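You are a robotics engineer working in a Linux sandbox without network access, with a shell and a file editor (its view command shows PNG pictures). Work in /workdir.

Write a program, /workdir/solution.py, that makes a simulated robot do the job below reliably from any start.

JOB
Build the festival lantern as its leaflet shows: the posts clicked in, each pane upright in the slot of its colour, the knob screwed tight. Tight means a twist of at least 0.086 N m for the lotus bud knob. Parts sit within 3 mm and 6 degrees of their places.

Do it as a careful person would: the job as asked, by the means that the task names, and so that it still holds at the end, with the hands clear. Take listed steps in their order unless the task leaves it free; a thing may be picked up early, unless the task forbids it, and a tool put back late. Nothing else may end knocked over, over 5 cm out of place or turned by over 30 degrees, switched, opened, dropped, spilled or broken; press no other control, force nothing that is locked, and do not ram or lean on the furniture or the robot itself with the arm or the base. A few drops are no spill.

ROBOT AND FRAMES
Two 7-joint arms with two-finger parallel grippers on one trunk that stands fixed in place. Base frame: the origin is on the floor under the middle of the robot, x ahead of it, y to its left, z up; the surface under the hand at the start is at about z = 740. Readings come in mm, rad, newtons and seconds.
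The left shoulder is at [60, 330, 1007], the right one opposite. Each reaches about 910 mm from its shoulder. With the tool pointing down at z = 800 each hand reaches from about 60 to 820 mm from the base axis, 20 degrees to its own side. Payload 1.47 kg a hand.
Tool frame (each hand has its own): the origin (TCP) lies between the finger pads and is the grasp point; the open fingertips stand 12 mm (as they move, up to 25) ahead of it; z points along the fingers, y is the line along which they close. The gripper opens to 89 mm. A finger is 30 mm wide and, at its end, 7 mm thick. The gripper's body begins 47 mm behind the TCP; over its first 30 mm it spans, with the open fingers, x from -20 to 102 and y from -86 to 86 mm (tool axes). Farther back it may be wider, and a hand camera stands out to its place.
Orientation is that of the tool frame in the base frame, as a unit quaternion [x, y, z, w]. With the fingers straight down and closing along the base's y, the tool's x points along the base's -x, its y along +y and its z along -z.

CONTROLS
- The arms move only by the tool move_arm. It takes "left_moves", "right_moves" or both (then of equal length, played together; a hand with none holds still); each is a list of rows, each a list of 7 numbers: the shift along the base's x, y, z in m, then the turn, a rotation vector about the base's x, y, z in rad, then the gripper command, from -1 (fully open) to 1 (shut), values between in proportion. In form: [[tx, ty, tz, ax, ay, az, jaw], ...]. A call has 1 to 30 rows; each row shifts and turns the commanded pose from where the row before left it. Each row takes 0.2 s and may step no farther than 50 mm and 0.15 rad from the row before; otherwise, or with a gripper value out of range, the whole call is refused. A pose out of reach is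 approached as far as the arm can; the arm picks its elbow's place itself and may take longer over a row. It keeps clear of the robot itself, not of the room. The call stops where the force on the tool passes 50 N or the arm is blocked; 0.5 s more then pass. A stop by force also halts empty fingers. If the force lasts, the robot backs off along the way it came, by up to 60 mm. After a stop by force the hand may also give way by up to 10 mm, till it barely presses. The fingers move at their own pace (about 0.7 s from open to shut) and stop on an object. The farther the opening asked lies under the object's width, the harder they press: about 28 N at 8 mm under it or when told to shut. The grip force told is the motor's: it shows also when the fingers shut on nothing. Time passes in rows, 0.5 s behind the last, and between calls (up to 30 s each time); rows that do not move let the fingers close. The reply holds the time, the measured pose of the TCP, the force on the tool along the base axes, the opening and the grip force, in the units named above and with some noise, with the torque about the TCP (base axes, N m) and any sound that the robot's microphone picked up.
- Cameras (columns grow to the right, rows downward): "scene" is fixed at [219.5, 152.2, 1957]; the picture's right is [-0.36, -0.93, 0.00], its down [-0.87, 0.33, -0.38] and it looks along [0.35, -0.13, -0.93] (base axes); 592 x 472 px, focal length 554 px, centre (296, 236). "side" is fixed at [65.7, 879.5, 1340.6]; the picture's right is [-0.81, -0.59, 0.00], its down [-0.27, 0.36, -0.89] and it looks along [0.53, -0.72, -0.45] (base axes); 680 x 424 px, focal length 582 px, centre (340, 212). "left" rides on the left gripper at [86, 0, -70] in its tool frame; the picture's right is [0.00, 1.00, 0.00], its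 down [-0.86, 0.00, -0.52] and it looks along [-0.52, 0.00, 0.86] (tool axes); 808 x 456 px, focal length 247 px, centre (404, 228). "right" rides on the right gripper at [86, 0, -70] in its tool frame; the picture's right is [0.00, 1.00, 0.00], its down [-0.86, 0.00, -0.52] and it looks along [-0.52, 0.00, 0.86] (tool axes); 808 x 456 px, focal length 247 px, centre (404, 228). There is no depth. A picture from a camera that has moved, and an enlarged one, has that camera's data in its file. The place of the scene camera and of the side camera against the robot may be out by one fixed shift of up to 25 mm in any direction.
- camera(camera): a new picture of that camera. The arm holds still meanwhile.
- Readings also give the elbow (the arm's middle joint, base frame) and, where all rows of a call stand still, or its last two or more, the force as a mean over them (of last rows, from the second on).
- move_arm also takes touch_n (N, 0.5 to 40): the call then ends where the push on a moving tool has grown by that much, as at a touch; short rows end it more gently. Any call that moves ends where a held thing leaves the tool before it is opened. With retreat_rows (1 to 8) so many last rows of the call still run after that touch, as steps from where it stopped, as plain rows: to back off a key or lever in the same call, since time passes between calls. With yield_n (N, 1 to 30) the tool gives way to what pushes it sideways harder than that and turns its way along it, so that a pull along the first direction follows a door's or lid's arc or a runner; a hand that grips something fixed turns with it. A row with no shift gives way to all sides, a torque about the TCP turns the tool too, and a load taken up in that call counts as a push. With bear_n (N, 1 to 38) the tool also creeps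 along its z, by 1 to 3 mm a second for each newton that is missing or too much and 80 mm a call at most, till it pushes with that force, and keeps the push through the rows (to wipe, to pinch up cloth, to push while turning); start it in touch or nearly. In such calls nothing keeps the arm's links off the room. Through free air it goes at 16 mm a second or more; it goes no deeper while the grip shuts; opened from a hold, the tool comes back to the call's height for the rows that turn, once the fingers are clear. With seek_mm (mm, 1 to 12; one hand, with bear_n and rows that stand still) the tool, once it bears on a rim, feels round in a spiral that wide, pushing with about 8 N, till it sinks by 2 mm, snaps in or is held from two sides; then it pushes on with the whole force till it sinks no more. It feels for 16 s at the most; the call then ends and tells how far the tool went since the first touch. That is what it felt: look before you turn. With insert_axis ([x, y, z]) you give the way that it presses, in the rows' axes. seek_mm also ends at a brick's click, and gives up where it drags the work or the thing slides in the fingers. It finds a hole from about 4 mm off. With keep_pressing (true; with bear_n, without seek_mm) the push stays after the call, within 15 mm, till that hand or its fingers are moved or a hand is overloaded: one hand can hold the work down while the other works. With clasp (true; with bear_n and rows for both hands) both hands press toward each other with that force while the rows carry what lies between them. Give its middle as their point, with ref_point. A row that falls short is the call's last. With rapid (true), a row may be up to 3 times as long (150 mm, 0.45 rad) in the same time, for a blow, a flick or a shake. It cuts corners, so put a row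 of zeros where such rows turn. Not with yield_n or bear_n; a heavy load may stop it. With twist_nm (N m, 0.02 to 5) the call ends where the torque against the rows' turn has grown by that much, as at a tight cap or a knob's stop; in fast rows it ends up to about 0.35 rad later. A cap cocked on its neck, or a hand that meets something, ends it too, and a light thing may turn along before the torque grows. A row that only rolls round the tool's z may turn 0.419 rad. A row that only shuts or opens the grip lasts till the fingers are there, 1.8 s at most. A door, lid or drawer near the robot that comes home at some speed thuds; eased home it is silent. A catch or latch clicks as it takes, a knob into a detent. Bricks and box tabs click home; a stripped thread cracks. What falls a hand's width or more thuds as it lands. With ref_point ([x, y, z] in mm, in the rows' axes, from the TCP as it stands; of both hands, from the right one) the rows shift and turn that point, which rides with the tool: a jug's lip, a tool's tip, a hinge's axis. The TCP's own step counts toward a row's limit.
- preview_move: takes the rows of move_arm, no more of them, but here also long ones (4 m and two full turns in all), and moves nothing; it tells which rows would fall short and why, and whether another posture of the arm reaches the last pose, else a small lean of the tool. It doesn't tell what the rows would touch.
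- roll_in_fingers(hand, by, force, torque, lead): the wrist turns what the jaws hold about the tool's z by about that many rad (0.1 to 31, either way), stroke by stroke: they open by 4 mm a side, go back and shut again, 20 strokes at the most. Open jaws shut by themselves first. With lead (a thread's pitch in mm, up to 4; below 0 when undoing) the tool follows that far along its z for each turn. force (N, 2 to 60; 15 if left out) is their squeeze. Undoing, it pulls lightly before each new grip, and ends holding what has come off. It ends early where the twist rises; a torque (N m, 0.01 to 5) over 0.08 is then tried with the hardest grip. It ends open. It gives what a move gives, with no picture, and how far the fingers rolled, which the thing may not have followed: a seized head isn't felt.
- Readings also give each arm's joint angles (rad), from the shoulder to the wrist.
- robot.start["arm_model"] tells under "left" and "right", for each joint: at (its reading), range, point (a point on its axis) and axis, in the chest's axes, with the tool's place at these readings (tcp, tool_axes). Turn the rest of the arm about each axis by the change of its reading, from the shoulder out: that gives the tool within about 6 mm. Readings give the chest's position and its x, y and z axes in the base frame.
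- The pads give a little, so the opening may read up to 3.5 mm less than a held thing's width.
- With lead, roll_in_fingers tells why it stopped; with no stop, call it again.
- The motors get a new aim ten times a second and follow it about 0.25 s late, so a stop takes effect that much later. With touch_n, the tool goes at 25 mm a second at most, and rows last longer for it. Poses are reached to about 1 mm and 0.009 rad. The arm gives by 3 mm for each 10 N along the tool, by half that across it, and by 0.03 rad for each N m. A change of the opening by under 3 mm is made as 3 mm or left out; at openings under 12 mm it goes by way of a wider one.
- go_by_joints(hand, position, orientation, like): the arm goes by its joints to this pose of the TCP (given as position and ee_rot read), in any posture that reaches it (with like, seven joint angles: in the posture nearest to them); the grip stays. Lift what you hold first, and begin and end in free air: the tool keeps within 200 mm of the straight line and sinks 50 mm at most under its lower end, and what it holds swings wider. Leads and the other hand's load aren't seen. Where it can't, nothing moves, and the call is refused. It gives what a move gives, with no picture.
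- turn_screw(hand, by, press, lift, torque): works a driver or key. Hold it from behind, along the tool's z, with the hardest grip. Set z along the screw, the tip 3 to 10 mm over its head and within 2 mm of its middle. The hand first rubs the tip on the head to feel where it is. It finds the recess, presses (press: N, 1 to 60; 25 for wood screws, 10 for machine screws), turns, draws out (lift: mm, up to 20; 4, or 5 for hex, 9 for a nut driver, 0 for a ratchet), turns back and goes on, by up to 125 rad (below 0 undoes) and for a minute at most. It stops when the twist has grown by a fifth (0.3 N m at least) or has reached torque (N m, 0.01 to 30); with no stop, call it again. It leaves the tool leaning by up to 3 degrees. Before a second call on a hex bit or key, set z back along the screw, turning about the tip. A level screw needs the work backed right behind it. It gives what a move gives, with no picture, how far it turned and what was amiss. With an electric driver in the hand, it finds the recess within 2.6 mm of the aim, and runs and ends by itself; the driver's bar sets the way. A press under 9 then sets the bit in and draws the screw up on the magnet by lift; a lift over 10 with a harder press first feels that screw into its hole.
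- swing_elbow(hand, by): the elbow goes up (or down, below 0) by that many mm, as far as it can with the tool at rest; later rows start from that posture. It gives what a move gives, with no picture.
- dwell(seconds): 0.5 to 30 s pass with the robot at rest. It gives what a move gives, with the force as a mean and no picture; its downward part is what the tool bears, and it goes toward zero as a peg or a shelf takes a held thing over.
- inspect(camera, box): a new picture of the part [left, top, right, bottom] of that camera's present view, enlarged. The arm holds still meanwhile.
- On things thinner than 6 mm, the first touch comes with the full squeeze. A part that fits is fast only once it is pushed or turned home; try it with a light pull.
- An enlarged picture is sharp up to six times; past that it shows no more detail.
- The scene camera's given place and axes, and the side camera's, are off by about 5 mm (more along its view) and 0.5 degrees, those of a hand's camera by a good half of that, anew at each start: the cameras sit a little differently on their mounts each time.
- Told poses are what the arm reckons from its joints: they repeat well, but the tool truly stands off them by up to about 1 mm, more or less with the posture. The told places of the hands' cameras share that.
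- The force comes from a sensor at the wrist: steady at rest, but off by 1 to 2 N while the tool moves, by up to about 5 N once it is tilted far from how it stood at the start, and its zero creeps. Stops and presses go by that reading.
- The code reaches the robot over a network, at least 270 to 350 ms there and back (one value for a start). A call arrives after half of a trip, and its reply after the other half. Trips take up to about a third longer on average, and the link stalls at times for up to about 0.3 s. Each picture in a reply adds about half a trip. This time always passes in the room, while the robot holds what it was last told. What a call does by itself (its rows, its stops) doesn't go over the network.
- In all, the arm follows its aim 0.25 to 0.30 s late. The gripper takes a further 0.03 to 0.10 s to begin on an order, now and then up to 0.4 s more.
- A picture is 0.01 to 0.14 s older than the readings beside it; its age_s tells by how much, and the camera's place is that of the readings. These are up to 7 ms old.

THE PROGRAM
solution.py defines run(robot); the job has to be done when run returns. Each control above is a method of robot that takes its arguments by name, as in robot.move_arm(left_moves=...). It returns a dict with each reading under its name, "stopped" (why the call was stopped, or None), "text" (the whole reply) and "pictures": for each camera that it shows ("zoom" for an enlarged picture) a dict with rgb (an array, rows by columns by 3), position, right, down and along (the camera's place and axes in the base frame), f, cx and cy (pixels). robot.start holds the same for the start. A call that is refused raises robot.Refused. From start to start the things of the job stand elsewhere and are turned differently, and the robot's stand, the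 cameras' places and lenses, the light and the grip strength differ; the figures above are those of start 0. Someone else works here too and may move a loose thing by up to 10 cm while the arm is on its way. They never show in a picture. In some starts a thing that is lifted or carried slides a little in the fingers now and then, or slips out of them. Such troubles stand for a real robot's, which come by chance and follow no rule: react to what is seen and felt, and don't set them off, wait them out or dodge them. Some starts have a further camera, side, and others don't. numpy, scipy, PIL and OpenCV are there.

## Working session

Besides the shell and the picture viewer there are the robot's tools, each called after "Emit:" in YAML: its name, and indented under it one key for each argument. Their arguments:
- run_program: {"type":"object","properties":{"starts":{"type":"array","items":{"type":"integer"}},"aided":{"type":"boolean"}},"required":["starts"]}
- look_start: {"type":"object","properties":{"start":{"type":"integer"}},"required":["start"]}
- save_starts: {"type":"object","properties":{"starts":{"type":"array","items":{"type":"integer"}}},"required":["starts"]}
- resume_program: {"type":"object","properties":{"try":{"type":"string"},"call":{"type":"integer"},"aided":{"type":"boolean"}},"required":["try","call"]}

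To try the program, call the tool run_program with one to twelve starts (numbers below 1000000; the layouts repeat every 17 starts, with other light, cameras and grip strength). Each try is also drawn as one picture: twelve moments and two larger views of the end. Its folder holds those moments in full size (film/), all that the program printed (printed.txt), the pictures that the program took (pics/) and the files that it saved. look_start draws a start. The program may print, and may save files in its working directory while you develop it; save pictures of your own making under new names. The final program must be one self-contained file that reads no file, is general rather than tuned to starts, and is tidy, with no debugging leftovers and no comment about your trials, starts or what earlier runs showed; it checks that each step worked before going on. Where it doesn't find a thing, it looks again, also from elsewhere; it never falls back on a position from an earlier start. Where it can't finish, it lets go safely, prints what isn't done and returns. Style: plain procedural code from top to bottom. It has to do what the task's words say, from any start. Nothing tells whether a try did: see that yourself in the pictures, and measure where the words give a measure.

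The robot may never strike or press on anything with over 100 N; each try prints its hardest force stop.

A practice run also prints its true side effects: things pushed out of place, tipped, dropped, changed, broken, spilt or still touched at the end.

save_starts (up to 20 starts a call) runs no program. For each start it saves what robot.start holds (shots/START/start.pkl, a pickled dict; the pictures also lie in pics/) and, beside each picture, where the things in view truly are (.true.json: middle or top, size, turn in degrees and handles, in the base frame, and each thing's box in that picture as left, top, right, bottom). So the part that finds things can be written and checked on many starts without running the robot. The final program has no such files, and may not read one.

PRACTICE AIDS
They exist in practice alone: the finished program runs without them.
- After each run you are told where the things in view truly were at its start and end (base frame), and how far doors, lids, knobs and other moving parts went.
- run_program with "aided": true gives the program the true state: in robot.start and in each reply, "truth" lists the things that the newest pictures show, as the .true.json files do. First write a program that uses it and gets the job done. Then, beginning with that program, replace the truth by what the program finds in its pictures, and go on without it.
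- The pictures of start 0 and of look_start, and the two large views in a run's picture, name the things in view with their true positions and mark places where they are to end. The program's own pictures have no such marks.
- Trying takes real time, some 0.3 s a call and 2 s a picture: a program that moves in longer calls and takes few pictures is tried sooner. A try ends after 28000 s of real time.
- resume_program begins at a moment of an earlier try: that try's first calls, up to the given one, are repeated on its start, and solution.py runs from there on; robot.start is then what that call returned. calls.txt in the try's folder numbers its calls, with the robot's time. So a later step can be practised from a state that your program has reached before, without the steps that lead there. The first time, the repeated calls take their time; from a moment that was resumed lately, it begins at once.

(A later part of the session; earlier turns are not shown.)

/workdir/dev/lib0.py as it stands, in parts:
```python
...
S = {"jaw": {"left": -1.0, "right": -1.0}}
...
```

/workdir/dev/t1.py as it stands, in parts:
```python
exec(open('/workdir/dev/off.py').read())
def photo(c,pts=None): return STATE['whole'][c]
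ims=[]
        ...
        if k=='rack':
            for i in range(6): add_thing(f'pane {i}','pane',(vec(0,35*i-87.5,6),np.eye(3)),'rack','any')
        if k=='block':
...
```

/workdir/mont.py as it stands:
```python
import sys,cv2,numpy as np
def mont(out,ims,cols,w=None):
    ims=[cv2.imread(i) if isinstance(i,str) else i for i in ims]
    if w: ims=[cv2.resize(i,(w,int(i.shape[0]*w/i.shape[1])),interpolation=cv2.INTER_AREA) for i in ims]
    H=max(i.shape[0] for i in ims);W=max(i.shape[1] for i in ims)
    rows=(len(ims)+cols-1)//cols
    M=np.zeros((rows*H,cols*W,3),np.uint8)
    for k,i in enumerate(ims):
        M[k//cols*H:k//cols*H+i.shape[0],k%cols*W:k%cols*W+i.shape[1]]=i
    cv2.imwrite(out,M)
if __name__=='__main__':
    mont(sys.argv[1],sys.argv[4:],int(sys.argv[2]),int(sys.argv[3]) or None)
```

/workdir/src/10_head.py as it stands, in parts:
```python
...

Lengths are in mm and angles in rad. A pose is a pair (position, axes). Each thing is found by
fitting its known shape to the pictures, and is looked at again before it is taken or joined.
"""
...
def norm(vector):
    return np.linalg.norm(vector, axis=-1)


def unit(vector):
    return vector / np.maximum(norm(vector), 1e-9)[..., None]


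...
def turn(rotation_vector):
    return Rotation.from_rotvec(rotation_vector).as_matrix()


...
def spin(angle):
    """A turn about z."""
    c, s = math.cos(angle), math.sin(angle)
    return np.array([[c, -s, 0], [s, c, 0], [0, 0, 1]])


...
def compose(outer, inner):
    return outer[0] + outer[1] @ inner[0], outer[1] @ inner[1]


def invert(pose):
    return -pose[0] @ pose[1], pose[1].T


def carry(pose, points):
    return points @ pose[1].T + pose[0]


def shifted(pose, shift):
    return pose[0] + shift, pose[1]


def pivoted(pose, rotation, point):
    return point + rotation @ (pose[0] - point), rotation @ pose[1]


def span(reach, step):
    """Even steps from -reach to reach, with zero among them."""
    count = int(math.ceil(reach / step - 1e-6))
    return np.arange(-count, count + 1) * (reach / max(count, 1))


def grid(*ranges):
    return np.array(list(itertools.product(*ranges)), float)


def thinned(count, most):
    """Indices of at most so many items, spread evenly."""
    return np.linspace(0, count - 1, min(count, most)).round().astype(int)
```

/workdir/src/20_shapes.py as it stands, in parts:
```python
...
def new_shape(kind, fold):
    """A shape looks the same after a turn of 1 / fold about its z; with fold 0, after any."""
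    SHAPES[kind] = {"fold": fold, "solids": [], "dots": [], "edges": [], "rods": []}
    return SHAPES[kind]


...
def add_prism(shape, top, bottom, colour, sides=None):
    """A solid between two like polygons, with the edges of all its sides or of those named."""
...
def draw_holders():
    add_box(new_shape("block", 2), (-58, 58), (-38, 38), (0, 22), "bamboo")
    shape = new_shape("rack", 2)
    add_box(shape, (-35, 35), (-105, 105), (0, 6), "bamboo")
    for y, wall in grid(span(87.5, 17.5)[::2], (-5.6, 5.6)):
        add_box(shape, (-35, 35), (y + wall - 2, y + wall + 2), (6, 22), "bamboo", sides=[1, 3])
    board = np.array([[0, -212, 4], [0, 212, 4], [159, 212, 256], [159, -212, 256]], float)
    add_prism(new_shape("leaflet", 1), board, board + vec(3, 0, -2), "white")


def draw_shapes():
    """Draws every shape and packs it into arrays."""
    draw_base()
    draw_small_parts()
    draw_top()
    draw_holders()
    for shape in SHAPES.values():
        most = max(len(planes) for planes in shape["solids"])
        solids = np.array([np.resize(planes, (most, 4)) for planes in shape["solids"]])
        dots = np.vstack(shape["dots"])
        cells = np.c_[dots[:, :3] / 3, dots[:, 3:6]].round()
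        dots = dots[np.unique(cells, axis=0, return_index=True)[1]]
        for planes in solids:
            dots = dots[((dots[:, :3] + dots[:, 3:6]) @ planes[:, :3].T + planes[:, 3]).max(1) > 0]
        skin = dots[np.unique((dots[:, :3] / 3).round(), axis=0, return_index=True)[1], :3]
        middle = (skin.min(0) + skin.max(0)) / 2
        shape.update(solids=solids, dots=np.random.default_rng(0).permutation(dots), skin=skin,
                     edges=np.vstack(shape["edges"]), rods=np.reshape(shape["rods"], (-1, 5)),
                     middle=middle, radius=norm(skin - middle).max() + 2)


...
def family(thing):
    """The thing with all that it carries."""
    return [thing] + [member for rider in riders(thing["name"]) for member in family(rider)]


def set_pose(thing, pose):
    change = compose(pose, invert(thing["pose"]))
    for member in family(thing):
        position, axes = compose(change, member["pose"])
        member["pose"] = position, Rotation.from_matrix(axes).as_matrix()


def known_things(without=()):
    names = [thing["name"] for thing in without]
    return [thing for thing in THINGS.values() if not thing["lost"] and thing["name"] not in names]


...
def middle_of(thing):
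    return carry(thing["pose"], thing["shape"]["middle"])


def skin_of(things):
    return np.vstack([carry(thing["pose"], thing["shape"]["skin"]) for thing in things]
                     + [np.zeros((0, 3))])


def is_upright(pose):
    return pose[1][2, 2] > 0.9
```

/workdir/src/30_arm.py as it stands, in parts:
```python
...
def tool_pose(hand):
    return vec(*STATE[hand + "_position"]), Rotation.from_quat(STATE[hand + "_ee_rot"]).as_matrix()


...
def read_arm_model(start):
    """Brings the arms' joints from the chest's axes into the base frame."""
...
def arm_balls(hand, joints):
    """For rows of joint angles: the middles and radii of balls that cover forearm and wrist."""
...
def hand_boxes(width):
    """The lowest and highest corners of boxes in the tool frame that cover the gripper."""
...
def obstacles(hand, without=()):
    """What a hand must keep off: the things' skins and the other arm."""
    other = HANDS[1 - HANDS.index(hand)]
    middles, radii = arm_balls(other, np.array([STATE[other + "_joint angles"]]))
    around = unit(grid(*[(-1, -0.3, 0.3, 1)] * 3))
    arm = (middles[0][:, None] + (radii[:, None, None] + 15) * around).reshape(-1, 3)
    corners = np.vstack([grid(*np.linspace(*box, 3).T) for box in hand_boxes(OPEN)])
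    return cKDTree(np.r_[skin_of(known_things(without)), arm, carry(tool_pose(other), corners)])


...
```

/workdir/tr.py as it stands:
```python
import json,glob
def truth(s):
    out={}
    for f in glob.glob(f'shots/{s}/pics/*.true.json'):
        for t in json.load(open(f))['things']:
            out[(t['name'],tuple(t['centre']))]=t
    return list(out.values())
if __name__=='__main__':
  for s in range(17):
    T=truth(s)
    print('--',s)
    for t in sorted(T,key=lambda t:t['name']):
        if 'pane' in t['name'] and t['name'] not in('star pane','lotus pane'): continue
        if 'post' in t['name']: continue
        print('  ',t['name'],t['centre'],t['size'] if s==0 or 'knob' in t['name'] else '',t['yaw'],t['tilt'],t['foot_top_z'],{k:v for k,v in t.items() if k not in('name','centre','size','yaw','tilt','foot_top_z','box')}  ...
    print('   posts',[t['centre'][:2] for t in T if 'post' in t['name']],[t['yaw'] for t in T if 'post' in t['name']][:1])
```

```bash
cd /workdir
cat > src/40_vision.py <<'E'
# ---------------------------------------------------------------- pictures

def camera_pose(picture):
    axes = np.array([picture["right"], picture["down"], picture["along"]], float).T
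    return vec(*picture["position"]), Rotation.from_matrix(axes).as_matrix()


def make_view(camera, picture):
    """A picture with its camera's data, colour-balanced on the table's wood."""
    view = {"camera": camera, "told": camera_pose(picture), "error": ORIGIN, "f": picture["f"],
            "centre": vec(picture["cx"], picture["cy"]) - 0.5, "maps": {},
            "rgb": np.asarray(picture["rgb"], np.float32),
            "hands": {hand: (tool_pose(hand), STATE[hand + "_width"],
                             np.array([STATE[hand + "_joint angles"]])) for hand in HANDS}}
    if camera not in STATE["gains"]:
        table = grid(range(260, 1000, 12), range(-620, 620, 12), [TABLE])
        table = table[in_sight(view, table, [])]
        if len(table) > 50:
            wood = np.median(sample(view["rgb"], project(view, table)), axis=0)
            STATE["gains"][camera] = (vec(130, 98, 66) / wood).astype(np.float32)
    view["rgb"] = view["rgb"] * STATE["gains"].get(camera, 1)
    return view


def eye_of(view):
    return compose(compose(view["told"], STATE["mounts"][view["camera"]]), view["error"])


def project(view, points):
    seen = carry(invert(eye_of(view)), points)
    return view["centre"] + view["f"] * seen[..., :2] / np.maximum(seen[..., 2:], 1)


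def pixel_size(view, points):
    return np.maximum(carry(invert(eye_of(view)), points)[..., 2], 1) / view["f"]


def sample(image, pixels):
    """The image's values at any array of pixels; zero outside it."""
    flat = pixels.reshape(-1, 2).astype(np.float32)
    rows = np.resize(flat, (len(flat) // 1000 + 1, 1000, 2))
    values = cv2.remap(image, rows, None, cv2.INTER_LINEAR).reshape(-1, *image.shape[2:])
    return values[:len(flat)].reshape(pixels.shape[:-1] + image.shape[2:])


def photo(camera, points=None):
    """A new view; with points, enlarged to the part that holds them. None if they are not in it."""
    if points is None:
        return make_view(camera, STATE["robot"].camera(camera=camera)["pictures"][camera])
    lens = lens_of(camera)
    size = vec(*lens["rgb"].shape[1::-1])
    pixels = project(lens, points)
    low, high = np.clip(pixels.min(0), 0, size), np.clip(pixels.max(0), 0, size)
    if (high - low).min() < 4:
        return None
    half = np.maximum((high - low) / 2 + 3, size / 12)
    box = np.r_[np.maximum((low + high) / 2 - half, 0), np.minimum((low + high) / 2 + half, size)]
    reply = STATE["robot"].inspect(camera=camera, box=[int(edge) for edge in box])
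    return make_view(camera, reply["pictures"]["zoom"])


def lens_of(camera, tool=None):
    """What a camera's whole view would be now, or with its hand at this pose."""
    lens = dict(STATE["first views"][camera])
    if camera in HANDS:
        on_hand = compose(invert(lens["hands"][camera][0]), lens["told"])
        lens["told"] = compose(tool_pose(camera) if tool is None else tool, on_hand)
    lens["hands"] = {hand: (tool if hand == camera and tool is not None else tool_pose(hand),
                            STATE[hand + "_width"], np.array([STATE[hand + "_joint angles"]]))
                     for hand in HANDS}
    return lens


def room_round(things, margin):
    """Points that enclose the things with a margin."""
    skin = skin_of(things)
    return (skin[thinned(len(skin), 300), None] + margin * np.r_[LEVEL, -LEVEL]).reshape(-1, 3)


# ---------------------------------------------------------------- what a camera can see

def behind(solids, pose, points, eye):
    """Which points are hidden from the eye by convex solids that stand at the pose."""
    points, eye = carry(invert(pose), points), carry(invert(pose), eye)
    at_point = (solids[..., :3] @ points.T + solids[..., 3:] + 0.3).astype(np.float32)
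    at_eye = (solids[..., :3] @ eye + solids[..., 3] + 0.3).astype(np.float32)[..., None]
    crossing = at_point / (at_point - at_eye + 1e-6)
    enters = np.where(at_point > 0, np.where(at_eye > 0, 2, crossing), 0).max(1)
    leaves = np.where(at_eye > 0, crossing, 1).min(1)
    return (enters < leaves).any(0)


def passes_ball(middle, radius, points, eye):
    rays = points - eye
    along = np.clip(rays @ (middle - eye) / (rays * rays).sum(1), 0, 1)
    return norm(eye + along[:, None] * rays - middle) < radius


def in_sight(view, points, things):
    """Which points lie in the picture and are hidden neither by the things nor by the robot."""
    eye, pixels = eye_of(view)[0], project(view, points)
    seen = ((pixels > 4) & (pixels < vec(*view["rgb"].shape[1::-1]) - 5)).all(1)
    seen &= carry(invert(eye_of(view)), points)[:, 2] > 25
    blocks = [(thing["shape"]["solids"], thing["pose"], middle_of(thing), thing["shape"]["radius"])
              for thing in things]
    for hand, (tool, width, joints) in view["hands"].items():
        boxes = hand_boxes(width)
        if hand == view["camera"]:
            boxes = boxes[[0, *range(4, len(boxes))]]
        else:
            middles, radii = arm_balls(hand, joints)
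            for middle, radius in zip(middles[0], radii):
                seen &= ~passes_ball(middle, radius + 8, points, eye)
        planes = [np.r_[np.c_[-LEVEL, low], np.c_[LEVEL, -high]] for low, high in boxes]
        blocks.append((np.array(planes), tool, tool[0], 190))
    for solids, pose, middle, radius in blocks:
        near = seen & passes_ball(middle, radius, points, eye)
        if near.any():
            seen[near] = ~behind(solids, pose, points[near], eye)
    return seen


def outline(thing, eye):
    """Points with directions on the thing's edges and, as the eye sees them, its round sides."""
    shape, eye = thing["shape"], carry(invert(thing["pose"]), eye)
    middles, radius, slope = shape["rods"][:, :3], shape["rods"][:, 3], shape["rods"][:, 4]
    to_eye = eye - middles
    cosine = (radius + slope * to_eye[:, 2]) / np.maximum(norm(to_eye[:, :2]), 1e-6)
    edges = [shape["edges"]]
    for side in (-1, 1):
        angle = np.arctan2(to_eye[:, 1], to_eye[:, 0]) + side * np.arccos(np.clip(cosine, -1, 1))
        outward = np.c_[np.cos(angle), np.sin(angle), 0 * angle]
        edges.append(np.c_[middles + radius[:, None] * outward,
                           unit(slope[:, None] * outward + UP)][np.abs(cosine) < 0.9])
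    edges = np.vstack(edges)
    return carry(thing["pose"], edges[:, :3]), edges[:, 3:] @ thing["pose"][1].T


def edges_in_sight(view, things, most):
    """Edge points that the view shows, with the normals of the planes through them and the eye."""
    eye = eye_of(view)[0]
    points, directions = map(np.vstack, zip(*[outline(thing, eye) for thing in things]))
    normals = np.cross(directions, unit(points - eye))
    keep = np.flatnonzero((norm(normals) > 0.25) & in_sight(view, points, []))
    keep = keep[thinned(len(keep), 2 * most)]
    keep = keep[in_sight(view, points[keep], things + known_things(things))]
    keep = keep[thinned(len(keep), most)]
    return points[keep], unit(normals[keep])


def dots_in_sight(view, things, most):
    """Points of the things' skins that the view shows, with their colours' numbers."""
    rows, total = [], sum(len(thing["shape"]["dots"]) for thing in things)
    for thing in things:
        dots = thing["shape"]["dots"]
        dots = dots[:4 * most * len(dots) // total + 1]
        points, normals = carry(thing["pose"], dots[:, :3]), dots[:, 3:6] @ thing["pose"][1].T
        colours = dots[:, 6].copy()
        if thing["colour"]:
            colours[:] = COLOUR_NAMES.index(thing["colour"])
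        facing = (normals * unit(eye_of(view)[0] - points)).sum(1) > 0.15
        rows.append(np.c_[points, colours][facing])
    rows = np.vstack(rows)
    rows = rows[in_sight(view, rows[:, :3], things + known_things(things))]
    rows = rows[thinned(len(rows), most)]
    return rows[:, :3], rows[:, 3].astype(int)


def across_edges(view, normals):
    """The direction in the picture across each edge."""
    return unit((normals @ eye_of(view)[1])[:, :2])


# ---------------------------------------------------------------- colours and edges

def chroma(rgb):
    logs = np.log(rgb + 12)
    return logs[..., :2] - logs[..., 1:]


def colour_distance(tints, name):
    if name == "dyed":
        return np.min([colour_distance(tints, colour) for colour in PANE_ORDER], axis=0)
    dull, strong = np.reshape(COLOURS[name], (2, 2)).astype(np.float32)
    share = np.clip((tints - dull) @ (strong - dull) / norm(strong - dull) ** 2, 0, 1)
    return norm(tints - dull - share[..., None] * (strong - dull))


def likeness(tints, name):
    """From 0 to 1, how much these tints are of this colour rather than of the table's."""
    own, wood = (1 / (1 + (colour_distance(tints, n) / 0.12) ** 2) for n in (name, "wood"))
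    return own / (own + wood + 0.15)


def scaled_map(view, name, shrink):
    """A colour's likeness, or the edges' doubled directions, in the view shrunk by a factor."""
    if (name, shrink) not in view["maps"]:
        small = cv2.resize(view["rgb"], None, fx=1 / shrink, fy=1 / shrink,
                           interpolation=cv2.INTER_AREA)
        small = cv2.GaussianBlur(small, (0, 0), 0.6)
        if name == "edges":
            across, down = (cv2.Sobel(np.log(small + 25), -1, *order) / 8
                            for order in ((1, 0), (0, 1)))
            field = np.dstack([(across ** 2 - down ** 2).sum(2), (2 * across * down).sum(2)])
            values = cv2.GaussianBlur(field / (norm(field)[..., None] + 0.004), (0, 0), 0.5)
        else:
            values = likeness(chroma(small), name)
        view["maps"][name, shrink] = values.astype(np.float32)
    return view["maps"][name, shrink]


def sample_map(view, name, shrink, pixels):
    return sample(scaled_map(view, name, shrink), (pixels + 0.5) / shrink - 0.5)


def edge_offsets(view, points, normals, reach):
    """How far, in mm across each edge, the picture shows it from its place; and if it does."""
    if "smooth" not in view["maps"]:
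        view["maps"]["smooth"] = np.log(cv2.GaussianBlur(view["rgb"], (0, 0), 0.8) + 25)
    pixels, across = project(view, points), across_edges(view, normals)
    size = pixel_size(view, points) * norm((normals @ eye_of(view)[1])[:, :2])
    width = np.maximum(reach / size, 1.2)
    steps = np.linspace(-2, 2, 33)
    line = pixels[:, None] + (width[:, None] * steps)[..., None] * across[:, None]
    slope = 0
    for aside in (-1.5, 0, 1.5):
        here = line + aside * (across[:, ::-1] * (1, -1))[:, None]
        half = (np.maximum(width / 8, 0.8)[:, None] * across)[:, None]
        slope = slope + (sample(view["maps"]["smooth"], here + half)
                         - sample(view["maps"]["smooth"], here - half)) / 3
    slope = norm(slope)
    before, middle, after = slope[:, :-2], slope[:, 1:-1], slope[:, 2:]
    peaks = (middle > before) & (middle >= after) & (middle > 0.03)
    merit = peaks * np.minimum(middle, 0.3) * np.exp(-steps[1:-1] ** 2)
    best = np.arange(len(points)), merit.argmax(1)
    fine = 0.5 * (before - after)[best] / np.minimum((before - 2 * middle + after)[best], -1e-6)
    return (steps[1:-1][best[1]] + np.clip(fine, -1, 1) / 8) * width * size, peaks[best]


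def evidence(things, views):
    """The shares of the things' edges and colours that the views bear out; the edges' count."""
    found, alike = [np.zeros(0)], [np.zeros(0)]
    for view in views:
        points, normals = edges_in_sight(view, things, 400)
        dots, colours = dots_in_sight(view, things, 200)
        if len(points) < 8 or not len(dots):
            continue
        offsets, seen = edge_offsets(view, points, normals, 1.0)
        found.append(seen & (np.abs(offsets) < 0.45 + 0.5 * pixel_size(view, points)))
        tints = chroma(sample(view["rgb"], project(view, dots)))
        alike += [likeness(tints[colours == c], COLOUR_NAMES[c]) for c in set(colours)]
    found, alike = np.concatenate(found), np.concatenate(alike)
    return (found.mean(), alike.mean(), len(found)) if len(found) else (0.0, 0.0, 0)


# ---------------------------------------------------------------- fitting shapes to pictures

def sweep(thing, view, shifts, yaws, step, by_edges=True):
    """Scores the thing at each level shift and each turn about the upright through its middle."""
    members, start, middle = family(thing), thing["pose"], middle_of(thing)
    shrink = max(1, int(step / pixel_size(view, middle)))
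    scores = np.zeros((len(yaws), len(shifts)))
    for row, yaw in zip(scores, yaws):
        set_pose(thing, pivoted(start, spin(yaw), middle))
        dots, colours = dots_in_sight(view, members, 100)
        for colour in set(colours):
            pixels = project(view, dots[colours == colour] + shifts[:, None])
            row += sample_map(view, COLOUR_NAMES[colour], shrink, pixels).sum(1) / (len(dots) + 5)
        if by_edges:
            points, normals = edges_in_sight(view, members, 250)
            x, y = across_edges(view, normals).T
            field = sample_map(view, "edges", shrink, project(view, points + shifts[:, None]))
            row += (field * np.c_[x * x - y * y, 2 * x * y]).sum((1, 2)) / (len(points) + 10)
    set_pose(thing, start)
    return scores


def search(thing, view, reach, swing):
    """Moves a resting thing to its best place within the reach and swing; gives the score."""
    shape, score = thing["shape"], 0.0
    if is_upright(thing["pose"]):
        swing = min(swing, math.pi / shape["fold"]) if shape["fold"] else 0.0
    finest = max(1.0, 0.7 * pixel_size(view, middle_of(thing)))
    while True:
        step = max(reach / 7, swing * shape["radius"] / 14, finest)
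        shifts = grid(span(reach, step), span(reach, step), [0])
        yaws = span(swing, 1.5 * step / shape["radius"])
        scores = sweep(thing, view, shifts, yaws, step)
        row, column = np.unravel_index(scores.argmax(), scores.shape)
        set_pose(thing, shifted(pivoted(thing["pose"], spin(yaws[row]), middle_of(thing)),
                                shifts[column]))
        if step <= finest:
            return scores.max()
        reach, swing = min(reach, 2 * step), min(swing, 3 * step / shape["radius"])


def freedom(shifts, turns, axes=LEVEL):
    """How far something may be off: mm along and degrees about these axes, as a weight matrix."""
    weights = np.zeros((6, 6))
    weights[:3, :3] = axes / np.square(shifts) @ axes.T
    weights[3:, 3:] = axes / np.square(np.multiply(turns, DEG)) @ axes.T
    return weights


def fit(views, free, mounts=(), reaches=(2.5, 1.5, 1.0, 0.7, 0.7)):
    """Fits things to the edges in the views by robust least squares.

    free lists (thing, pivot, freedom); each thing's riders go with it. Each view may be a little
    off as well, and the cameras in mounts are calibrated. Gives the covariance of the things."""
    weights = [weight for _, _, weight in free]
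    for view in views:
        slack = (0.3, 0.08) if view["camera"] in HANDS else (2.0, 0.1)
        weights.append(freedom([slack[0]] * 3, [slack[1]] * 3))
        view["error"] = ORIGIN
    weights += [freedom([3 if c in HANDS else 15] * 3, [0.4] * 3) for c in mounts]
    prior = np.zeros((6 * len(weights), 6 * len(weights)))
    for k, weight in enumerate(weights):
        prior[6 * k:6 * k + 6, 6 * k:6 * k + 6] = weight
    pivots = [carry(invert(thing["pose"]), pivot) for thing, pivot, _ in free]
    moved = np.zeros(len(prior))
    for reach in reaches:
        matrix, pull = prior.copy(), -prior @ moved
        for (v, view), (k, (thing, _, _)) in itertools.product(enumerate(views), enumerate(free)):
            points, normals = edges_in_sight(view, family(thing), 500)
            if len(points) < 8:
                continue
            offsets, seen = edge_offsets(view, points, normals, reach)
            eye, size = eye_of(view), pixel_size(view, points)
            rows = np.zeros((len(points), len(weights), 6))
            rows[:, k] = np.c_[normals, np.cross(points - carry(thing["pose"], pivots[k]), normals)]
            by_eye = -np.c_[normals @ eye[1], np.cross(points - eye[0], normals) @ eye[1]]
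            rows[:, len(free) + v] = by_eye
            if view["camera"] in mounts:
                rows[:, len(free) + len(views) + mounts.index(view["camera"])] = by_eye
            rows = rows.reshape(len(points), -1)
            trust = seen / (1 + (offsets / np.maximum(0.5 * reach, 0.5 * size)) ** 2)
            trust *= min(0.5, 60 / len(points)) / (0.2 ** 2 + (0.4 * size) ** 2)
            matrix += rows.T * trust @ rows
            pull += rows.T @ (trust * offsets)
        step = np.linalg.solve(matrix, pull)
        moved += step
        changes = [(change[:3], turn(change[3:])) for change in step.reshape(-1, 6)]
        for (thing, _, _), pivot, (shift, rotation) in zip(free, pivots, changes):
            pose = pivoted(thing["pose"], rotation, carry(thing["pose"], pivot))
            set_pose(thing, shifted(pose, shift))
        for view, change in zip(views, changes[len(free):]):
            view["error"] = compose(view["error"], change)
        for camera, change in zip(mounts, changes[len(free) + len(views):]):
            STATE["mounts"][camera] = compose(STATE["mounts"][camera], change)
    return np.linalg.inv(matrix)[:6 * len(free), :6 * len(free)]


def resting(thing):
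    """A thing that is free only to shift and turn on what it stands on, as fit takes it."""
    yaw = 0.01 if is_upright(thing["pose"]) and not thing["shape"]["fold"] else 8
    return thing, middle_of(thing), freedom([6, 6, 0.02], [0.01, 0.01, yaw])


E
cat > src/50_find.py <<'E'
# ---------------------------------------------------------------- finding things

def lying(height, tilt):
    """A pose on the table with z nearly along x."""
    return vec(0, 0, TABLE + height), turn(vec(0, math.pi / 2 + tilt * DEG, 0))


def resting_poses(kind):
    """The ways in which a thing may rest on the table."""
    standing = vec(0, 0, TABLE), LEVEL
    return {"knob": [lying(12, -3.8), standing], "post": [lying(6, 0)],
            "lamp": [standing, lying(15, 0)], "drum": [standing, lying(27, 0)],
            "pane": [(vec(0, 0, TABLE + 2.5), lying(0, 0)[1] @ spin(math.pi / 2))],
            }.get(kind, [standing])


def place_middle(thing, pose, spot):
    """Puts the thing at the pose, shifted till its middle is over the spot."""
    middle = carry(pose, thing["shape"]["middle"])
    set_pose(thing, shifted(pose, vec(spot[0] - middle[0], spot[1] - middle[1], 0)))


def unexplained(view, things):
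    """The view with the robot and the known things painted over in the table's colour."""
    rgb = view["rgb"].copy()
    clouds = [skin_of([thing]) for thing in known_things(things)]
    for hand, (tool, width, joints) in view["hands"].items():
        if hand != view["camera"]:
            middles, radii = arm_balls(hand, joints)
            clouds += [middle + (radius + 10) * unit(grid(*[(-1, -0.4, 0.4, 1)] * 3))
                       for middle, radius in zip(middles[0], radii)]
            clouds.append(carry(tool, np.vstack([grid(*box.T) for box in hand_boxes(width)])))
    for cloud in clouds:
        cloud = cloud[carry(invert(eye_of(view)), cloud)[:, 2] > 25]
        if len(cloud):
            hull = cv2.convexHull(project(view, cloud).round().astype(np.int32))
            cv2.fillConvexPoly(rgb, hull, (130, 98, 66))
            cv2.polylines(rgb, [hull], True, (130, 98, 66), 3)
    return dict(view, rgb=rgb, maps={})


def candidates(thing, view, pose, near, reach):
    """Poses like this one, within reach of a spot, at which the view has the thing's colours."""
    members, shape = family(thing), thing["shape"]
    step = float(np.clip(shape["radius"] / 9, 5, 12))
    spots = grid(np.arange(220, 1080, step), np.arange(-670, 670, step), [TABLE])
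    spots = spots[(norm(spots[:, :2] - near[:2]) < reach) & in_sight(view, spots, [])]
    if not len(spots):
        return []
    fold = shape["fold"] if is_upright(pose) else 1
    yaws = span(math.pi / fold, max(2 * step / shape["radius"], 0.15))[1:] if fold else [0.0]
    centre = spots[norm(spots - spots.mean(0)).argmin()]
    place_middle(thing, pose, centre)
    pose, middle, others = thing["pose"], middle_of(thing), known_things(members)
    blank = dict(unexplained(view, members), hands={})
    for other in others:
        other["lost"] = True
    scores = sweep(thing, blank, spots - centre, yaws, step / 2, by_edges=False)
    for other in others:
        other["lost"] = False
    best, poses = scores.max(0), []
    while len(poses) < 4 and best.max() > max(0.12, 0.6 * scores.max()):
        k = best.argmax()
        poses.append(shifted(pivoted(pose, spin(yaws[scores[:, k].argmax()]), middle),
                             spots[k] - centre))
        best[norm(spots - spots[k]) < 0.6 * shape["radius"]] = 0
    return poses


def borne_out(things, views):
    edges, colours, count = evidence(things, views)
    return count >= 20 and edges > 0.45 and colours > 0.15 and edges + colours > 0.85


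def confirm(thing, camera, reach, swing):
    """Looks closely for a resting thing near its pose; keeps what it finds if that holds up."""
    members, start = family(thing), thing["pose"]
    view = photo(camera, room_round(members, reach + 4))
    if view is not None:
        search(thing, view, reach, swing)
        fit([view], [resting(thing)])
        if borne_out(members, [view]):
            for member in members:
                member["lost"] = False
            return view
    set_pose(thing, start)
    return None


def find(thing, view, near=ORIGIN[0], reach=2000.0):
    """Looks for a thing anywhere on the table that the view shows, in any way that it may rest."""
    start, scored = thing["pose"], []
    for rest in resting_poses(thing["kind"]):
        for pose in candidates(thing, view, rest, near, reach):
            set_pose(thing, pose)
            scored.append((search(thing, view, 6 + thing["shape"]["radius"] / 6, math.pi / 5),
                           thing["pose"]))
    for score, pose in sorted(scored, key=lambda pair: -pair[0])[:3]:
        set_pose(thing, pose)
        if score > 0.3 and confirm(thing, view["camera"], 5, math.pi if thing["kind"] == "knob"
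                                   else 0.1):
            return True
    set_pose(thing, start)
    return False


def sort_colours(patches, views):
    """Gives each patch of points one of the panes' six colours."""
    costs = np.zeros((len(patches), 6))
    for row, points in zip(costs, patches):
        rgb = [sample(view["rgb"], project(view, points[in_sight(view, points, known_things())]))
               for view in views]
        tints = chroma(np.vstack(rgb))
        if len(tints):
            row += [np.percentile(colour_distance(tints, colour), 35) for colour in PANE_ORDER]
    return [PANE_ORDER[k] for k in linear_sum_assignment(costs)[1]]


E
cat > dev/off.py <<'E'
# offline helpers
import glob,pickle,sys,time,json,os
sys.path.insert(0,'/workdir'); os.chdir('/workdir')
exec(''.join(open(f).read() for f in sorted(glob.glob('/workdir/src/*.py'))))
from mont import mont
from tr import truth
np.set_printoptions(suppress=True,precision=2,linewidth=170)
draw_shapes()
def init(d):
    STATE.clear(); THINGS.clear(); STATE.update({k:v for k,v in d.items() if k!='pictures'})
    read_arm_model(d)
    STATE['gains']={}; STATE['mounts']={c:ORIGIN for c in d['pictures']}
    STATE['first views']={c:make_view(c,p) for c,p in d['pictures'].items()}
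def overlay(view,things,k=1):
    im=np.clip(view['rgb'][:,:,::-1],0,255).astype(np.uint8).copy()
    if k!=1: im=cv2.resize(im,None,fx=k,fy=k,interpolation=cv2.INTER_CUBIC)
    if not things: return im
    P,n=edges_in_sight(view,things,3000)
    for q in (project(view,P)+.5)*k-.5: cv2.circle(im,tuple((q*8).round().astype(int).tolist()),5,(255,255,0),-1,cv2.LINE_AA,3)
    return im
E
sed -i "s/STATE\['whole'\]/STATE['first views']/g; s/'rack','any')/'rack')/" dev/t1.py
python3 - <<'E'
import time;t=time.time()
exec(open('/workdir/dev/off.py').read()); print(time.time()-t)
for k,s in SHAPES.items(): print(k,s['solids'].shape,len(s['dots']),len(s['skin']),len(s['edges']),len(s['rods']),round(s['radius']))
E
python3 dev/t1.py "[0,1,4,7,10,12]"
```

```text
1.0673298835754395
base (20, 12, 4) 11805 10412 2743 66 110
lamp (4, 32, 4) 989 759 196 74 53
drum (2, 12, 4) 1662 1534 472 39 40
post (2, 22, 4) 896 704 199 93 70
pane (1, 6, 4) 2004 1798 372 0 67
knob (2, 42, 4) 500 401 104 30 25
frame (20, 12, 4) 4273 3237 1902 74 97
roof (2, 14, 4) 7489 7206 952 11 108
block (1, 6, 4) 3038 2874 440 0 72
rack (13, 6, 4) 7650 6742 2312 0 113
leaflet (1, 6, 4) 33429 32683 1456 0 260
0 41 leaflet [981, 301] 0.46 0.39 | base [0, 0] 0.81 0.55 | roof [0, -3] 0.93 0.74 | frame [-2, 3] 0.82 0.58 | rack [715, -241] 0.74 0.55 | block [641, 161] 0.82 0.59 | drum [149, 379] 0.49 0.72 | lamp [0, -2] 0.96 0.57 | knob [400, 41] 0.71 0.68
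1 36 leaflet [997, -236] 0.56 0.74 | base [0, 0] 0.62 0.63 | roof [0, -4] 0.68 0.79 | frame [0, 7] 0.73 0.59 | rack [684, -292] 0.75 0.59 | block [632, 92] 0.68 0.57 | drum!! [-887, 198] 0.00 0.00 | lamp [139, 266] 0.46 0.66 | knob [768, 77] 0.46 0.65
4 37 leaflet [1037, -131] 0.59 0.73 | base [0, 0] 0.82 0.57 | roof [-2, -2] 0.96 0.73 | frame [2, 2] 0.77 0.59 | rack [714, -216] 0.79 0.50 | block [625, 195] 0.66 0.56 | drum [519, 623] 0.52 0.71 | lamp [511, 218] 0.52 0.64 | knob [506, 35] 0.83 0.71
7 39 leaflet [1018, -103] 0.52 0.73 | base [0, 0] 0.65 0.61 | roof [3, -4] 0.85 0.76 | frame [-3, 7] 0.73 0.58 | rack [654, -179] 0.68 0.45 | block [707, 233] 0.72 0.57 | drum [81, 602] 0.46 0.75 | lamp [199, 131] 0.49 0.65 | knob [484, 304] 0.82 0.71
10 38 leaflet [239, -76] 0.66 0.54 | base [0, 0] 0.60 0.27 | roof [5, -5] 0.79 0.76 | frame [3, 5] 0.73 0.53 | rack [659, -172] 0.47 0.42 | block [594, 182] 0.58 0.55 | drum [124, 455] 0.51 0.71 | lamp [9, 269] 0.50 0.53 | knob [731, 214] 0.77 0.66
12 37 leaflet [1064, 366] 0.48 0.75 | base [0, 0] 0.68 0.44 | roof [-2, -2] 0.85 0.77 | frame [0, 4] 0.76 0.51 | rack [721, -206] 0.69 0.43 | block [668, 189] 0.66 0.55 | drum!! [-905, 167] 0.25 0.18 | lamp [114, 231] 0.45 0.63 | knob [513, 253] 0.64 0.68
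```

View /workdir/v/a.png

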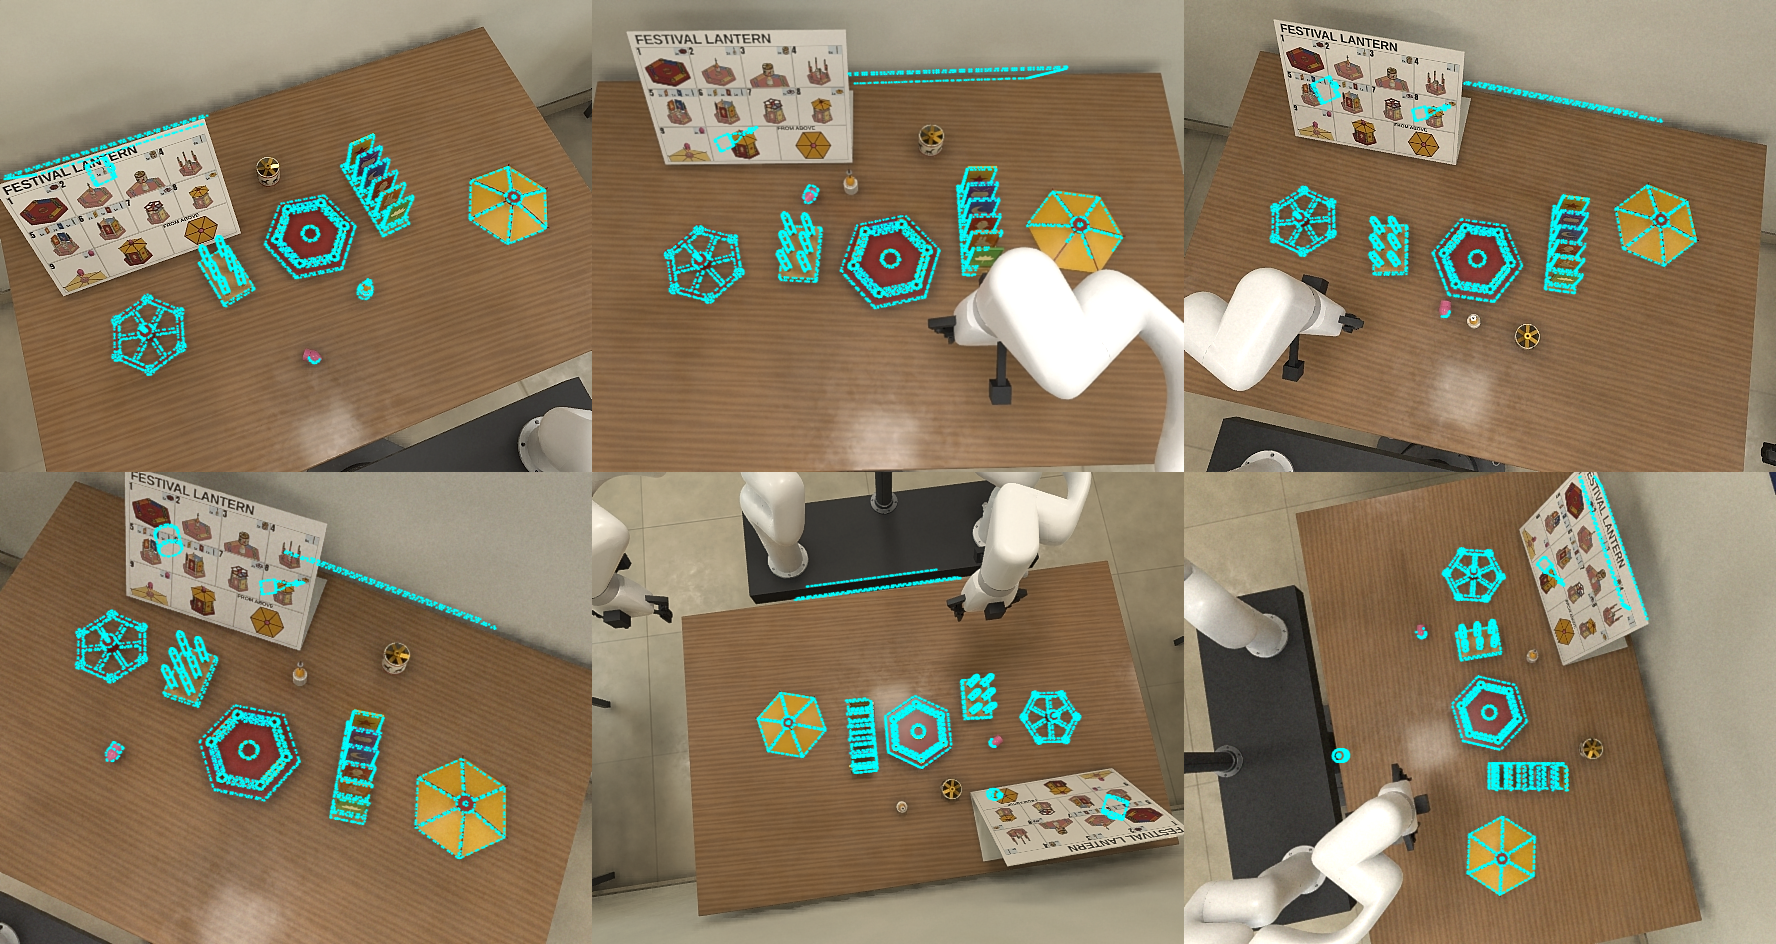

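```bash
cd /workdir
python3 - <<'E'
import re
def sub(f,a,b,n=1):
    s=open(f).read(); assert a in s,(f,a); open(f,'w').write(s.replace(a,b,n))
open('dev/ed.py','w').write('''def sub(f,a,b,n=1):
    f='/workdir/src/'+[x for x in __import__('os').listdir('/workdir/src') if x.startswith(f)][0] if '/' not in f else f
    s=open(f).read(); assert a in s,(f,a); assert n!=1 or s.count(a)==1,('many',f,a); open(f,'w').write(s.replace(a,b))
def func(f,name,text):
    """replace a top-level def"""
    import re
    f='/workdir/src/'+[x for x in __import__('os').listdir('/workdir/src') if x.startswith(f)][0]
    s=open(f).read(); m=re.search(r'^def '+name+r'\\(.*?(?=^\\S(?<![)\\]}])|\\Z)',s[:],re.S|re.M)
    i=s.index('\\ndef '+name+'(')+1; j=re.compile(r'\\n\\n\\n(?=\\S|\\Z)').search(s,i).end()
    open(f,'w').write(s[:i]+(text.strip('\\n')+'\\n\\n\\n' if text.strip() else '')+s[j:])
''')
E
python3 - <<'E'
exec(open('/workdir/dev/ed.py').read())
func('40','make_view','''
def make_view(camera, picture):
    """A picture with its camera's data, colour-balanced on the table's wood."""
    view = {"camera": camera, "told": camera_pose(picture), "error": ORIGIN, "f": picture["f"],
            "centre": vec(picture["cx"], picture["cy"]) - 0.5, "maps": {},
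            "rgb": np.asarray(picture["rgb"], np.float32), **robot_in_view(camera)}
    if camera not in STATE["gains"]:
        table = grid(range(260, 1000, 12), range(-620, 620, 12), [TABLE])
        table = table[in_sight(view, table, [])]
        if len(table) > 50:
            wood = np.median(sample(view["rgb"], project(view, table)), axis=0)
            STATE["gains"][camera] = (vec(130, 98, 66) / wood).astype(np.float32)
    view["rgb"] = view["rgb"] * STATE["gains"].get(camera, 1)
    return view


def robot_in_view(camera):
    """The grippers as boxes and the arms as balls, for telling what they hide from a camera."""
    grippers, balls = [], np.zeros((0, 4))
    for hand in HANDS:
        boxes = hand_boxes(STATE[hand + "_width"])
        if hand == camera:
            boxes = boxes[[0, *range(4, len(boxes))]]
        else:
            middles, radii = arm_balls(hand, np.array([STATE[hand + "_joint angles"]]))
            balls = np.r_[balls, np.c_[middles[0], radii + 10]]
        planes = [np.r_[np.c_[-LEVEL, low], np.c_[LEVEL, -high]] for low, high in boxes]
        grippers.append((np.array(planes), tool_pose(hand), tool_pose(hand)[0], 190))
    return {"grippers": grippers, "balls": balls}
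''')
func('40','lens_of','''
def lens_of(camera):
    """A camera's first view, moved to where the camera and the arms are now."""
    lens = dict(STATE["first views"][camera], **robot_in_view(camera))
    if camera in HANDS:
        first_tool = STATE["first views"][camera]["grippers"][HANDS.index(camera)][1]
        lens["told"] = compose(tool_pose(camera), compose(invert(first_tool), lens["told"]))
    return lens
''')
func('40','passes_ball','''
def passes_balls(balls, points, eye):
    """For each ball (middle, radius) and each point: whether the line of sight meets the ball."""
    rays, middles = points - eye, balls[:, :3] - eye
    lengths, along = (rays * rays).sum(1), middles @ rays.T
    share = np.clip(along / lengths, 0, 1)
    gaps = (middles * middles).sum(1)[:, None] - 2 * share * along + share ** 2 * lengths
    return gaps < balls[:, 3:] ** 2
''')
func('40','in_sight','''
def in_picture(view, points):
    pixels = project(view, points)
    inside = ((pixels > 4) & (pixels < vec(*view["rgb"].shape[1::-1]) - 5)).all(1)
    return inside & (pixel_size(view, points) * view["f"] > 25)


def in_sight(view, points, things):
    """Which points lie in the picture and are hidden neither by the things nor by the robot."""
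    eye = eye_of(view)[0]
    seen = in_picture(view, points) & ~passes_balls(view["balls"], points, eye).any(0)
    blocks = view["grippers"] + [(thing["shape"]["solids"], thing["pose"], middle_of(thing),
                                  thing["shape"]["radius"]) for thing in things]
    balls = np.reshape([[*middle, radius] for _, _, middle, radius in blocks], (-1, 4))
    for (solids, pose, _, _), near in zip(blocks, passes_balls(balls, points, eye)):
        near &= seen
        if near.any():
            seen[near] = ~behind(solids, pose, points[near], eye)
    return seen
''')
sub('40','(norm(normals) > 0.25) & in_sight(view, points, [])','(norm(normals) > 0.25) & in_picture(view, points)')
sub('40','''    return view["centre"] + view["f"] * seen''','''    return view["centre"] + view["f"] * seen''')
sub('20','''    add_prism(new_shape("leaflet", 1), board, board + vec(3, 0, -2), "white")
''','''    shape = new_shape("leaflet", 1)
    add_prism(shape, board, board + vec(3, 0, -2), "white")
    before = grid(range(-45, -5, 2), range(-212, 212, 2), [0], [0], [0], [1],
                  [COLOUR_NAMES.index("wood")])
    shape["dots"].append(before)
''')
sub('20','''        skin = dots[np.unique((dots[:, :3] / 3).round(), axis=0, return_index=True)[1], :3]
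''','''        skin = dots[dots[:, 6] != COLOUR_NAMES.index("wood"), :3]
        spacing = max(3, np.ptp(skin, axis=0).max() / 50)
        skin = skin[np.unique((skin / spacing).round(), axis=0, return_index=True)[1]]
''')
func('40','likeness','''
def likeness(tints, name):
    """From 0 to 1, how much these tints are of this colour rather than of the table's."""
    own, wood = (1 / (1 + (colour_distance(tints, n) / 0.12) ** 2) for n in (name, "wood"))
    return own if name == "wood" else own / (own + wood + 0.15)
''')
func('50','unexplained','''
def unexplained(view, things):
    """The view with the arms, the known things and all beyond the table painted over as wood."""
    table = project(view, grid(range(180, 1141, 20), range(-700, 701, 20), [TABLE]))
    bare = np.zeros(view["rgb"].shape[:2], np.uint8)
    cv2.fillConvexPoly(bare, cv2.convexHull(table.clip(-9999, 9999).astype(np.int32)), 1)
    around = unit(grid(*[(-1, -0.4, 0.4, 1)] * 3))
    for cloud in ([skin_of([thing]) for thing in known_things(things)]
                  + [ball[:3] + ball[3] * around for ball in view["balls"]]):
        cloud = cloud[pixel_size(view, cloud) * view["f"] > 25]
        if len(cloud):
            hull = cv2.convexHull(project(view, cloud).round().astype(np.int32))
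            cv2.fillConvexPoly(bare, hull, 0)
            cv2.polylines(bare, [hull], True, 0, 3)
    rgb = np.where(bare[..., None], view["rgb"], np.float32([130, 98, 66]))
    return dict(view, rgb=rgb, maps={}, grippers=[], balls=np.zeros((0, 4)), alone=True)
''')
func('50','candidates','''
def candidates(thing, view, pose, near, reach):
    """Poses like this one, within reach of a spot, at which the view has the thing's colours."""
    shape = thing["shape"]
    step = float(np.clip(shape["radius"] / 9, 5, 20))
    spots = grid(np.arange(220, 1080, step), np.arange(-670, 670, step), [TABLE])
    spots = spots[(norm(spots[:, :2] - near[:2]) < reach) & in_picture(view, spots)]
    if not len(spots):
        return []
    centre = spots[norm(spots - spots.mean(0)).argmin()]
    place_middle(thing, pose, centre)
    pose, middle = thing["pose"], middle_of(thing)
    rough = sweep(thing, view, spots - centre, [0.0], step, 30)[0]
    spots = spots[np.argsort(-rough)[:1500]]
    fold = shape["fold"] if is_upright(pose) else 1
    yaws = span(math.pi / fold, max(2 * step / shape["radius"], 0.2))[1:] if fold else [0.0]
    if thing["kind"] == "leaflet":
        yaws = span(0.8, 0.1)
    scores = sweep(thing, view, spots - centre, yaws, step / 2, 100)
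    best, poses = scores.max(0), []
    while len(poses) < 3 and best.max() > max(0.12, 0.6 * scores.max()):
        k = best.argmax()
        poses.append(shifted(pivoted(pose, spin(yaws[scores[:, k].argmax()]), middle),
                             spots[k] - centre))
        best[norm(spots - spots[k]) < 0.8 * shape["radius"]] = 0
    return poses
''')
func('40','sweep','''
def sweep(thing, view, shifts, yaws, step, most_dots, most_edges=0):
    """Scores the thing at each level shift and each turn about the upright through its middle."""
    members, start, middle = family(thing), thing["pose"], middle_of(thing)
    shrink = max(1, int(step / pixel_size(view, middle)))
    scores = np.zeros((len(yaws), len(shifts)))
    for row, yaw in zip(scores, yaws):
        set_pose(thing, pivoted(start, spin(yaw), middle))
        dots, colours = dots_in_sight(view, members, most_dots)
        for colour in set(colours):
            pixels = project(view, dots[colours == colour] + shifts[:, None])
            row += sample_map(view, COLOUR_NAMES[colour], shrink, pixels).sum(1) / (len(dots) + 5)
        if most_edges:
            points, normals = edges_in_sight(view, members, most_edges)
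            x, y = across_edges(view, normals).T
            field = sample_map(view, "edges", shrink, project(view, points + shifts[:, None]))
            row += (field * np.c_[x * x - y * y, 2 * x * y]).sum((1, 2)) / (len(points) + 10)
    set_pose(thing, start)
    return scores
''')
sub('40','scores = sweep(thing, view, shifts, yaws, step)','scores = sweep(thing, view, shifts, yaws, step, 100, 250)')
sub('40','''    keep = keep[in_sight(view, points[keep], things + known_things(things))]''','''    keep = keep[in_sight(view, points[keep], with_others(view, things))]''')
sub('40','''rows[:, :3], things + known_things(things))]''','''rows[:, :3], with_others(view, things))]''')
sub('40','''def outline(thing, eye):''','''def with_others(view, things):
    """The things and all else that may hide them."""
    return things if view.get("alone") else things + known_things(things)


def outline(thing, eye):''')
func('50','confirm','''
def settle_on(thing, view, poses, reach, swing):
    """Fits a resting thing from the best of these poses; keeps that if the view bears it out."""
    members, start, scored = family(thing), thing["pose"], []
    for pose in poses:
        set_pose(thing, pose)
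        scored.append((search(thing, view, reach, swing), thing["pose"]))
    set_pose(thing, max(scored, key=lambda pair: pair[0])[1])
    fit([view], [resting(thing)])
    if not borne_out(members, [view]):
        set_pose(thing, start)
        return False
    for member in members:
        member["lost"] = False
    return True
''')
func('50','find','''
def find(thing, view, near=ORIGIN[0], reach=2000.0):
    """Looks for a thing on all the table that the view shows, then closely at likely spots."""
    start, rests, scored = thing["pose"], resting_poses(thing["kind"]), []
    blank = unexplained(view, family(thing))
    for rest in rests:
        for pose in candidates(thing, blank, rest, near, reach):
            set_pose(thing, pose)
            scored.append((search(thing, view, 6 + thing["shape"]["radius"] / 8, 0.25),
                           thing["pose"]))
    for score, pose in sorted(scored, key=lambda pair: -pair[0])[:3]:
        set_pose(thing, pose)
        spot = middle_of(thing)
        close = photo(view["camera"], room_round(family(thing), 20)) if score > 0.3 else None
        poses, small = [pose], len(rests) > 1
        for rest in rests if small else []:
            place_middle(thing, rest, spot)
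            poses.append(thing["pose"])
        if close and settle_on(thing, close, poses, 12 if small else 6, math.pi if small else 0.1):
            return True
    set_pose(thing, start)
    return False
''')
sub('50','''def place_middle(thing, pose, spot):''','''def place_middle(thing, pose, spot):''')
E
python3 -m cProfile -s cumtime dev/t1.py "[0,1,4,7,10,12]" | cut -c1-260 | head -32
```

```text
0 8 leaflet [808, 307] 0.91 0.64 | base [0, 0] 0.78 0.54 | roof [1, -3] 0.92 0.74 | frame [-1, 4] 0.82 0.58 | rack [714, -241] 0.75 0.55 | block [641, 161] 0.82 0.60 | drum!! [-849, 18] 0.00 0.00 | lamp [1, -1] 0.96 0.57 | knob [400, 41] 0.76 0.68
1 6 leaflet [944, 194] 0.78 0.67 | base [0, 0] 0.59 0.63 | roof [1, -6] 0.71 0.78 | frame [0, 6] 0.72 0.60 | rack [684, -292] 0.73 0.59 | block [632, 92] 0.67 0.57 | drum [-431, -52] 0.62 0.71 | lamp [5, 0] 0.89 0.54 | knob [768, 77] 0.47 0.65
4 7 leaflet [951, 303] 0.87 0.65 | base [0, 0] 0.82 0.57 | roof [-2, -2] 0.93 0.73 | frame [2, 2] 0.77 0.58 | rack [714, -216] 0.79 0.50 | block [624, 194] 0.65 0.56 | drum [-49, 436] 0.68 0.49 | lamp [-2, 1] 0.83 0.45 | knob [506, 35] 0.83 0.71
7 8 leaflet [930, 258] 0.77 0.66 | base [0, 0] 0.67 0.62 | roof [5, -4] 0.81 0.76 | frame [-2, 6] 0.73 0.58 | rack [654, -179] 0.69 0.45 | block [707, 233] 0.73 0.57 | drum!! [-911, 166] 0.00 0.00 | lamp [6, 1] 0.91 0.51 | knob [484, 304] 0.81 0.71
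10 6 leaflet [935, 335] 0.75 0.66 | base [0, 0] 0.69 0.28 | roof [1, -5] 0.64 0.76 | frame [-1, 4] 0.74 0.52 | rack!! [0, 0] 0.09 0.14 | block [595, 182] 0.60 0.55 | drum [183, 90] 0.70 0.70 | lamp [-42, 151] 0.59 0.44 | knob [731, 214] 0.77 0.66
12 7 leaflet [952, 289] 0.71 0.66 | base [0, 0] 0.70 0.44 | roof [-2, -2] 0.90 0.77 | frame [0, 4] 0.75 0.52 | rack!! [0, 0] 0.18 0.15 | block [667, 189] 0.65 0.56 | drum!! [-904, 167] 0.32 0.18 | lamp [2, 3] 0.76 0.51 | knob [513, 253] 0.62 0.68
         9308247 function calls (9281634 primitive calls) in 43.878 seconds

   Ordered by: cumulative time

   ncalls  tottime  percall  cumtime  percall filename:lineno(function)
    513/1    0.020    0.000   43.879   43.879 {built-in method builtins.exec}
        1    0.006    0.006   43.879   43.879 t1.py:1(<module>)
       54    0.005    0.000   41.914    0.776 <string>:931(find)
      662    4.682    0.007   38.589    0.058 <string>:743(sweep)
      285    0.017    0.000   26.483    0.093 <string>:763(search)
       72    0.102    0.001   13.106    0.182 <string>:883(candidates)
    35355    7.360    0.000   12.083    0.000 <string>:513(project)
       62    0.002    0.000   10.208    0.165 <string>:915(settle_on)
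     5506    0.316    0.000    8.695    0.002 <string>:624(edges_in_sight)
    15639    0.810    0.000    7.689    0.000 <string>:697(sample_map)
    11644    0.743    0.000    7.381    0.001 <string>:589(in_sight)
   295033    5.301    0.000    5.301    0.000 <string>:85(carry)
     6114    0.346    0.000    4.625    0.001 <string>:636(dots_in_sight)
    15639    0.043    0.000    4.103    0.000 <string>:680(scaled_map)
    30525    2.635    0.000    3.512    0.000 <string>:563(behind)
   506535    3.437    0.000    3.437    0.000 {method 'reduce' of 'numpy.ufunc' objects}
      511    0.023    0.000    3.202    0.006 <string>:674(likeness)
     1533    0.050    0.000    3.179    0.002 <string>:676(<genexpr>)
1352/1022    1.720    0.001    3.129    0.003 <string>:666(colour_distance)
    18321    0.138    0.000    3.041    0.000 <string>:522(sample)
    82082    0.091    0.000    2.524    0.000 <string>:35(norm)
```

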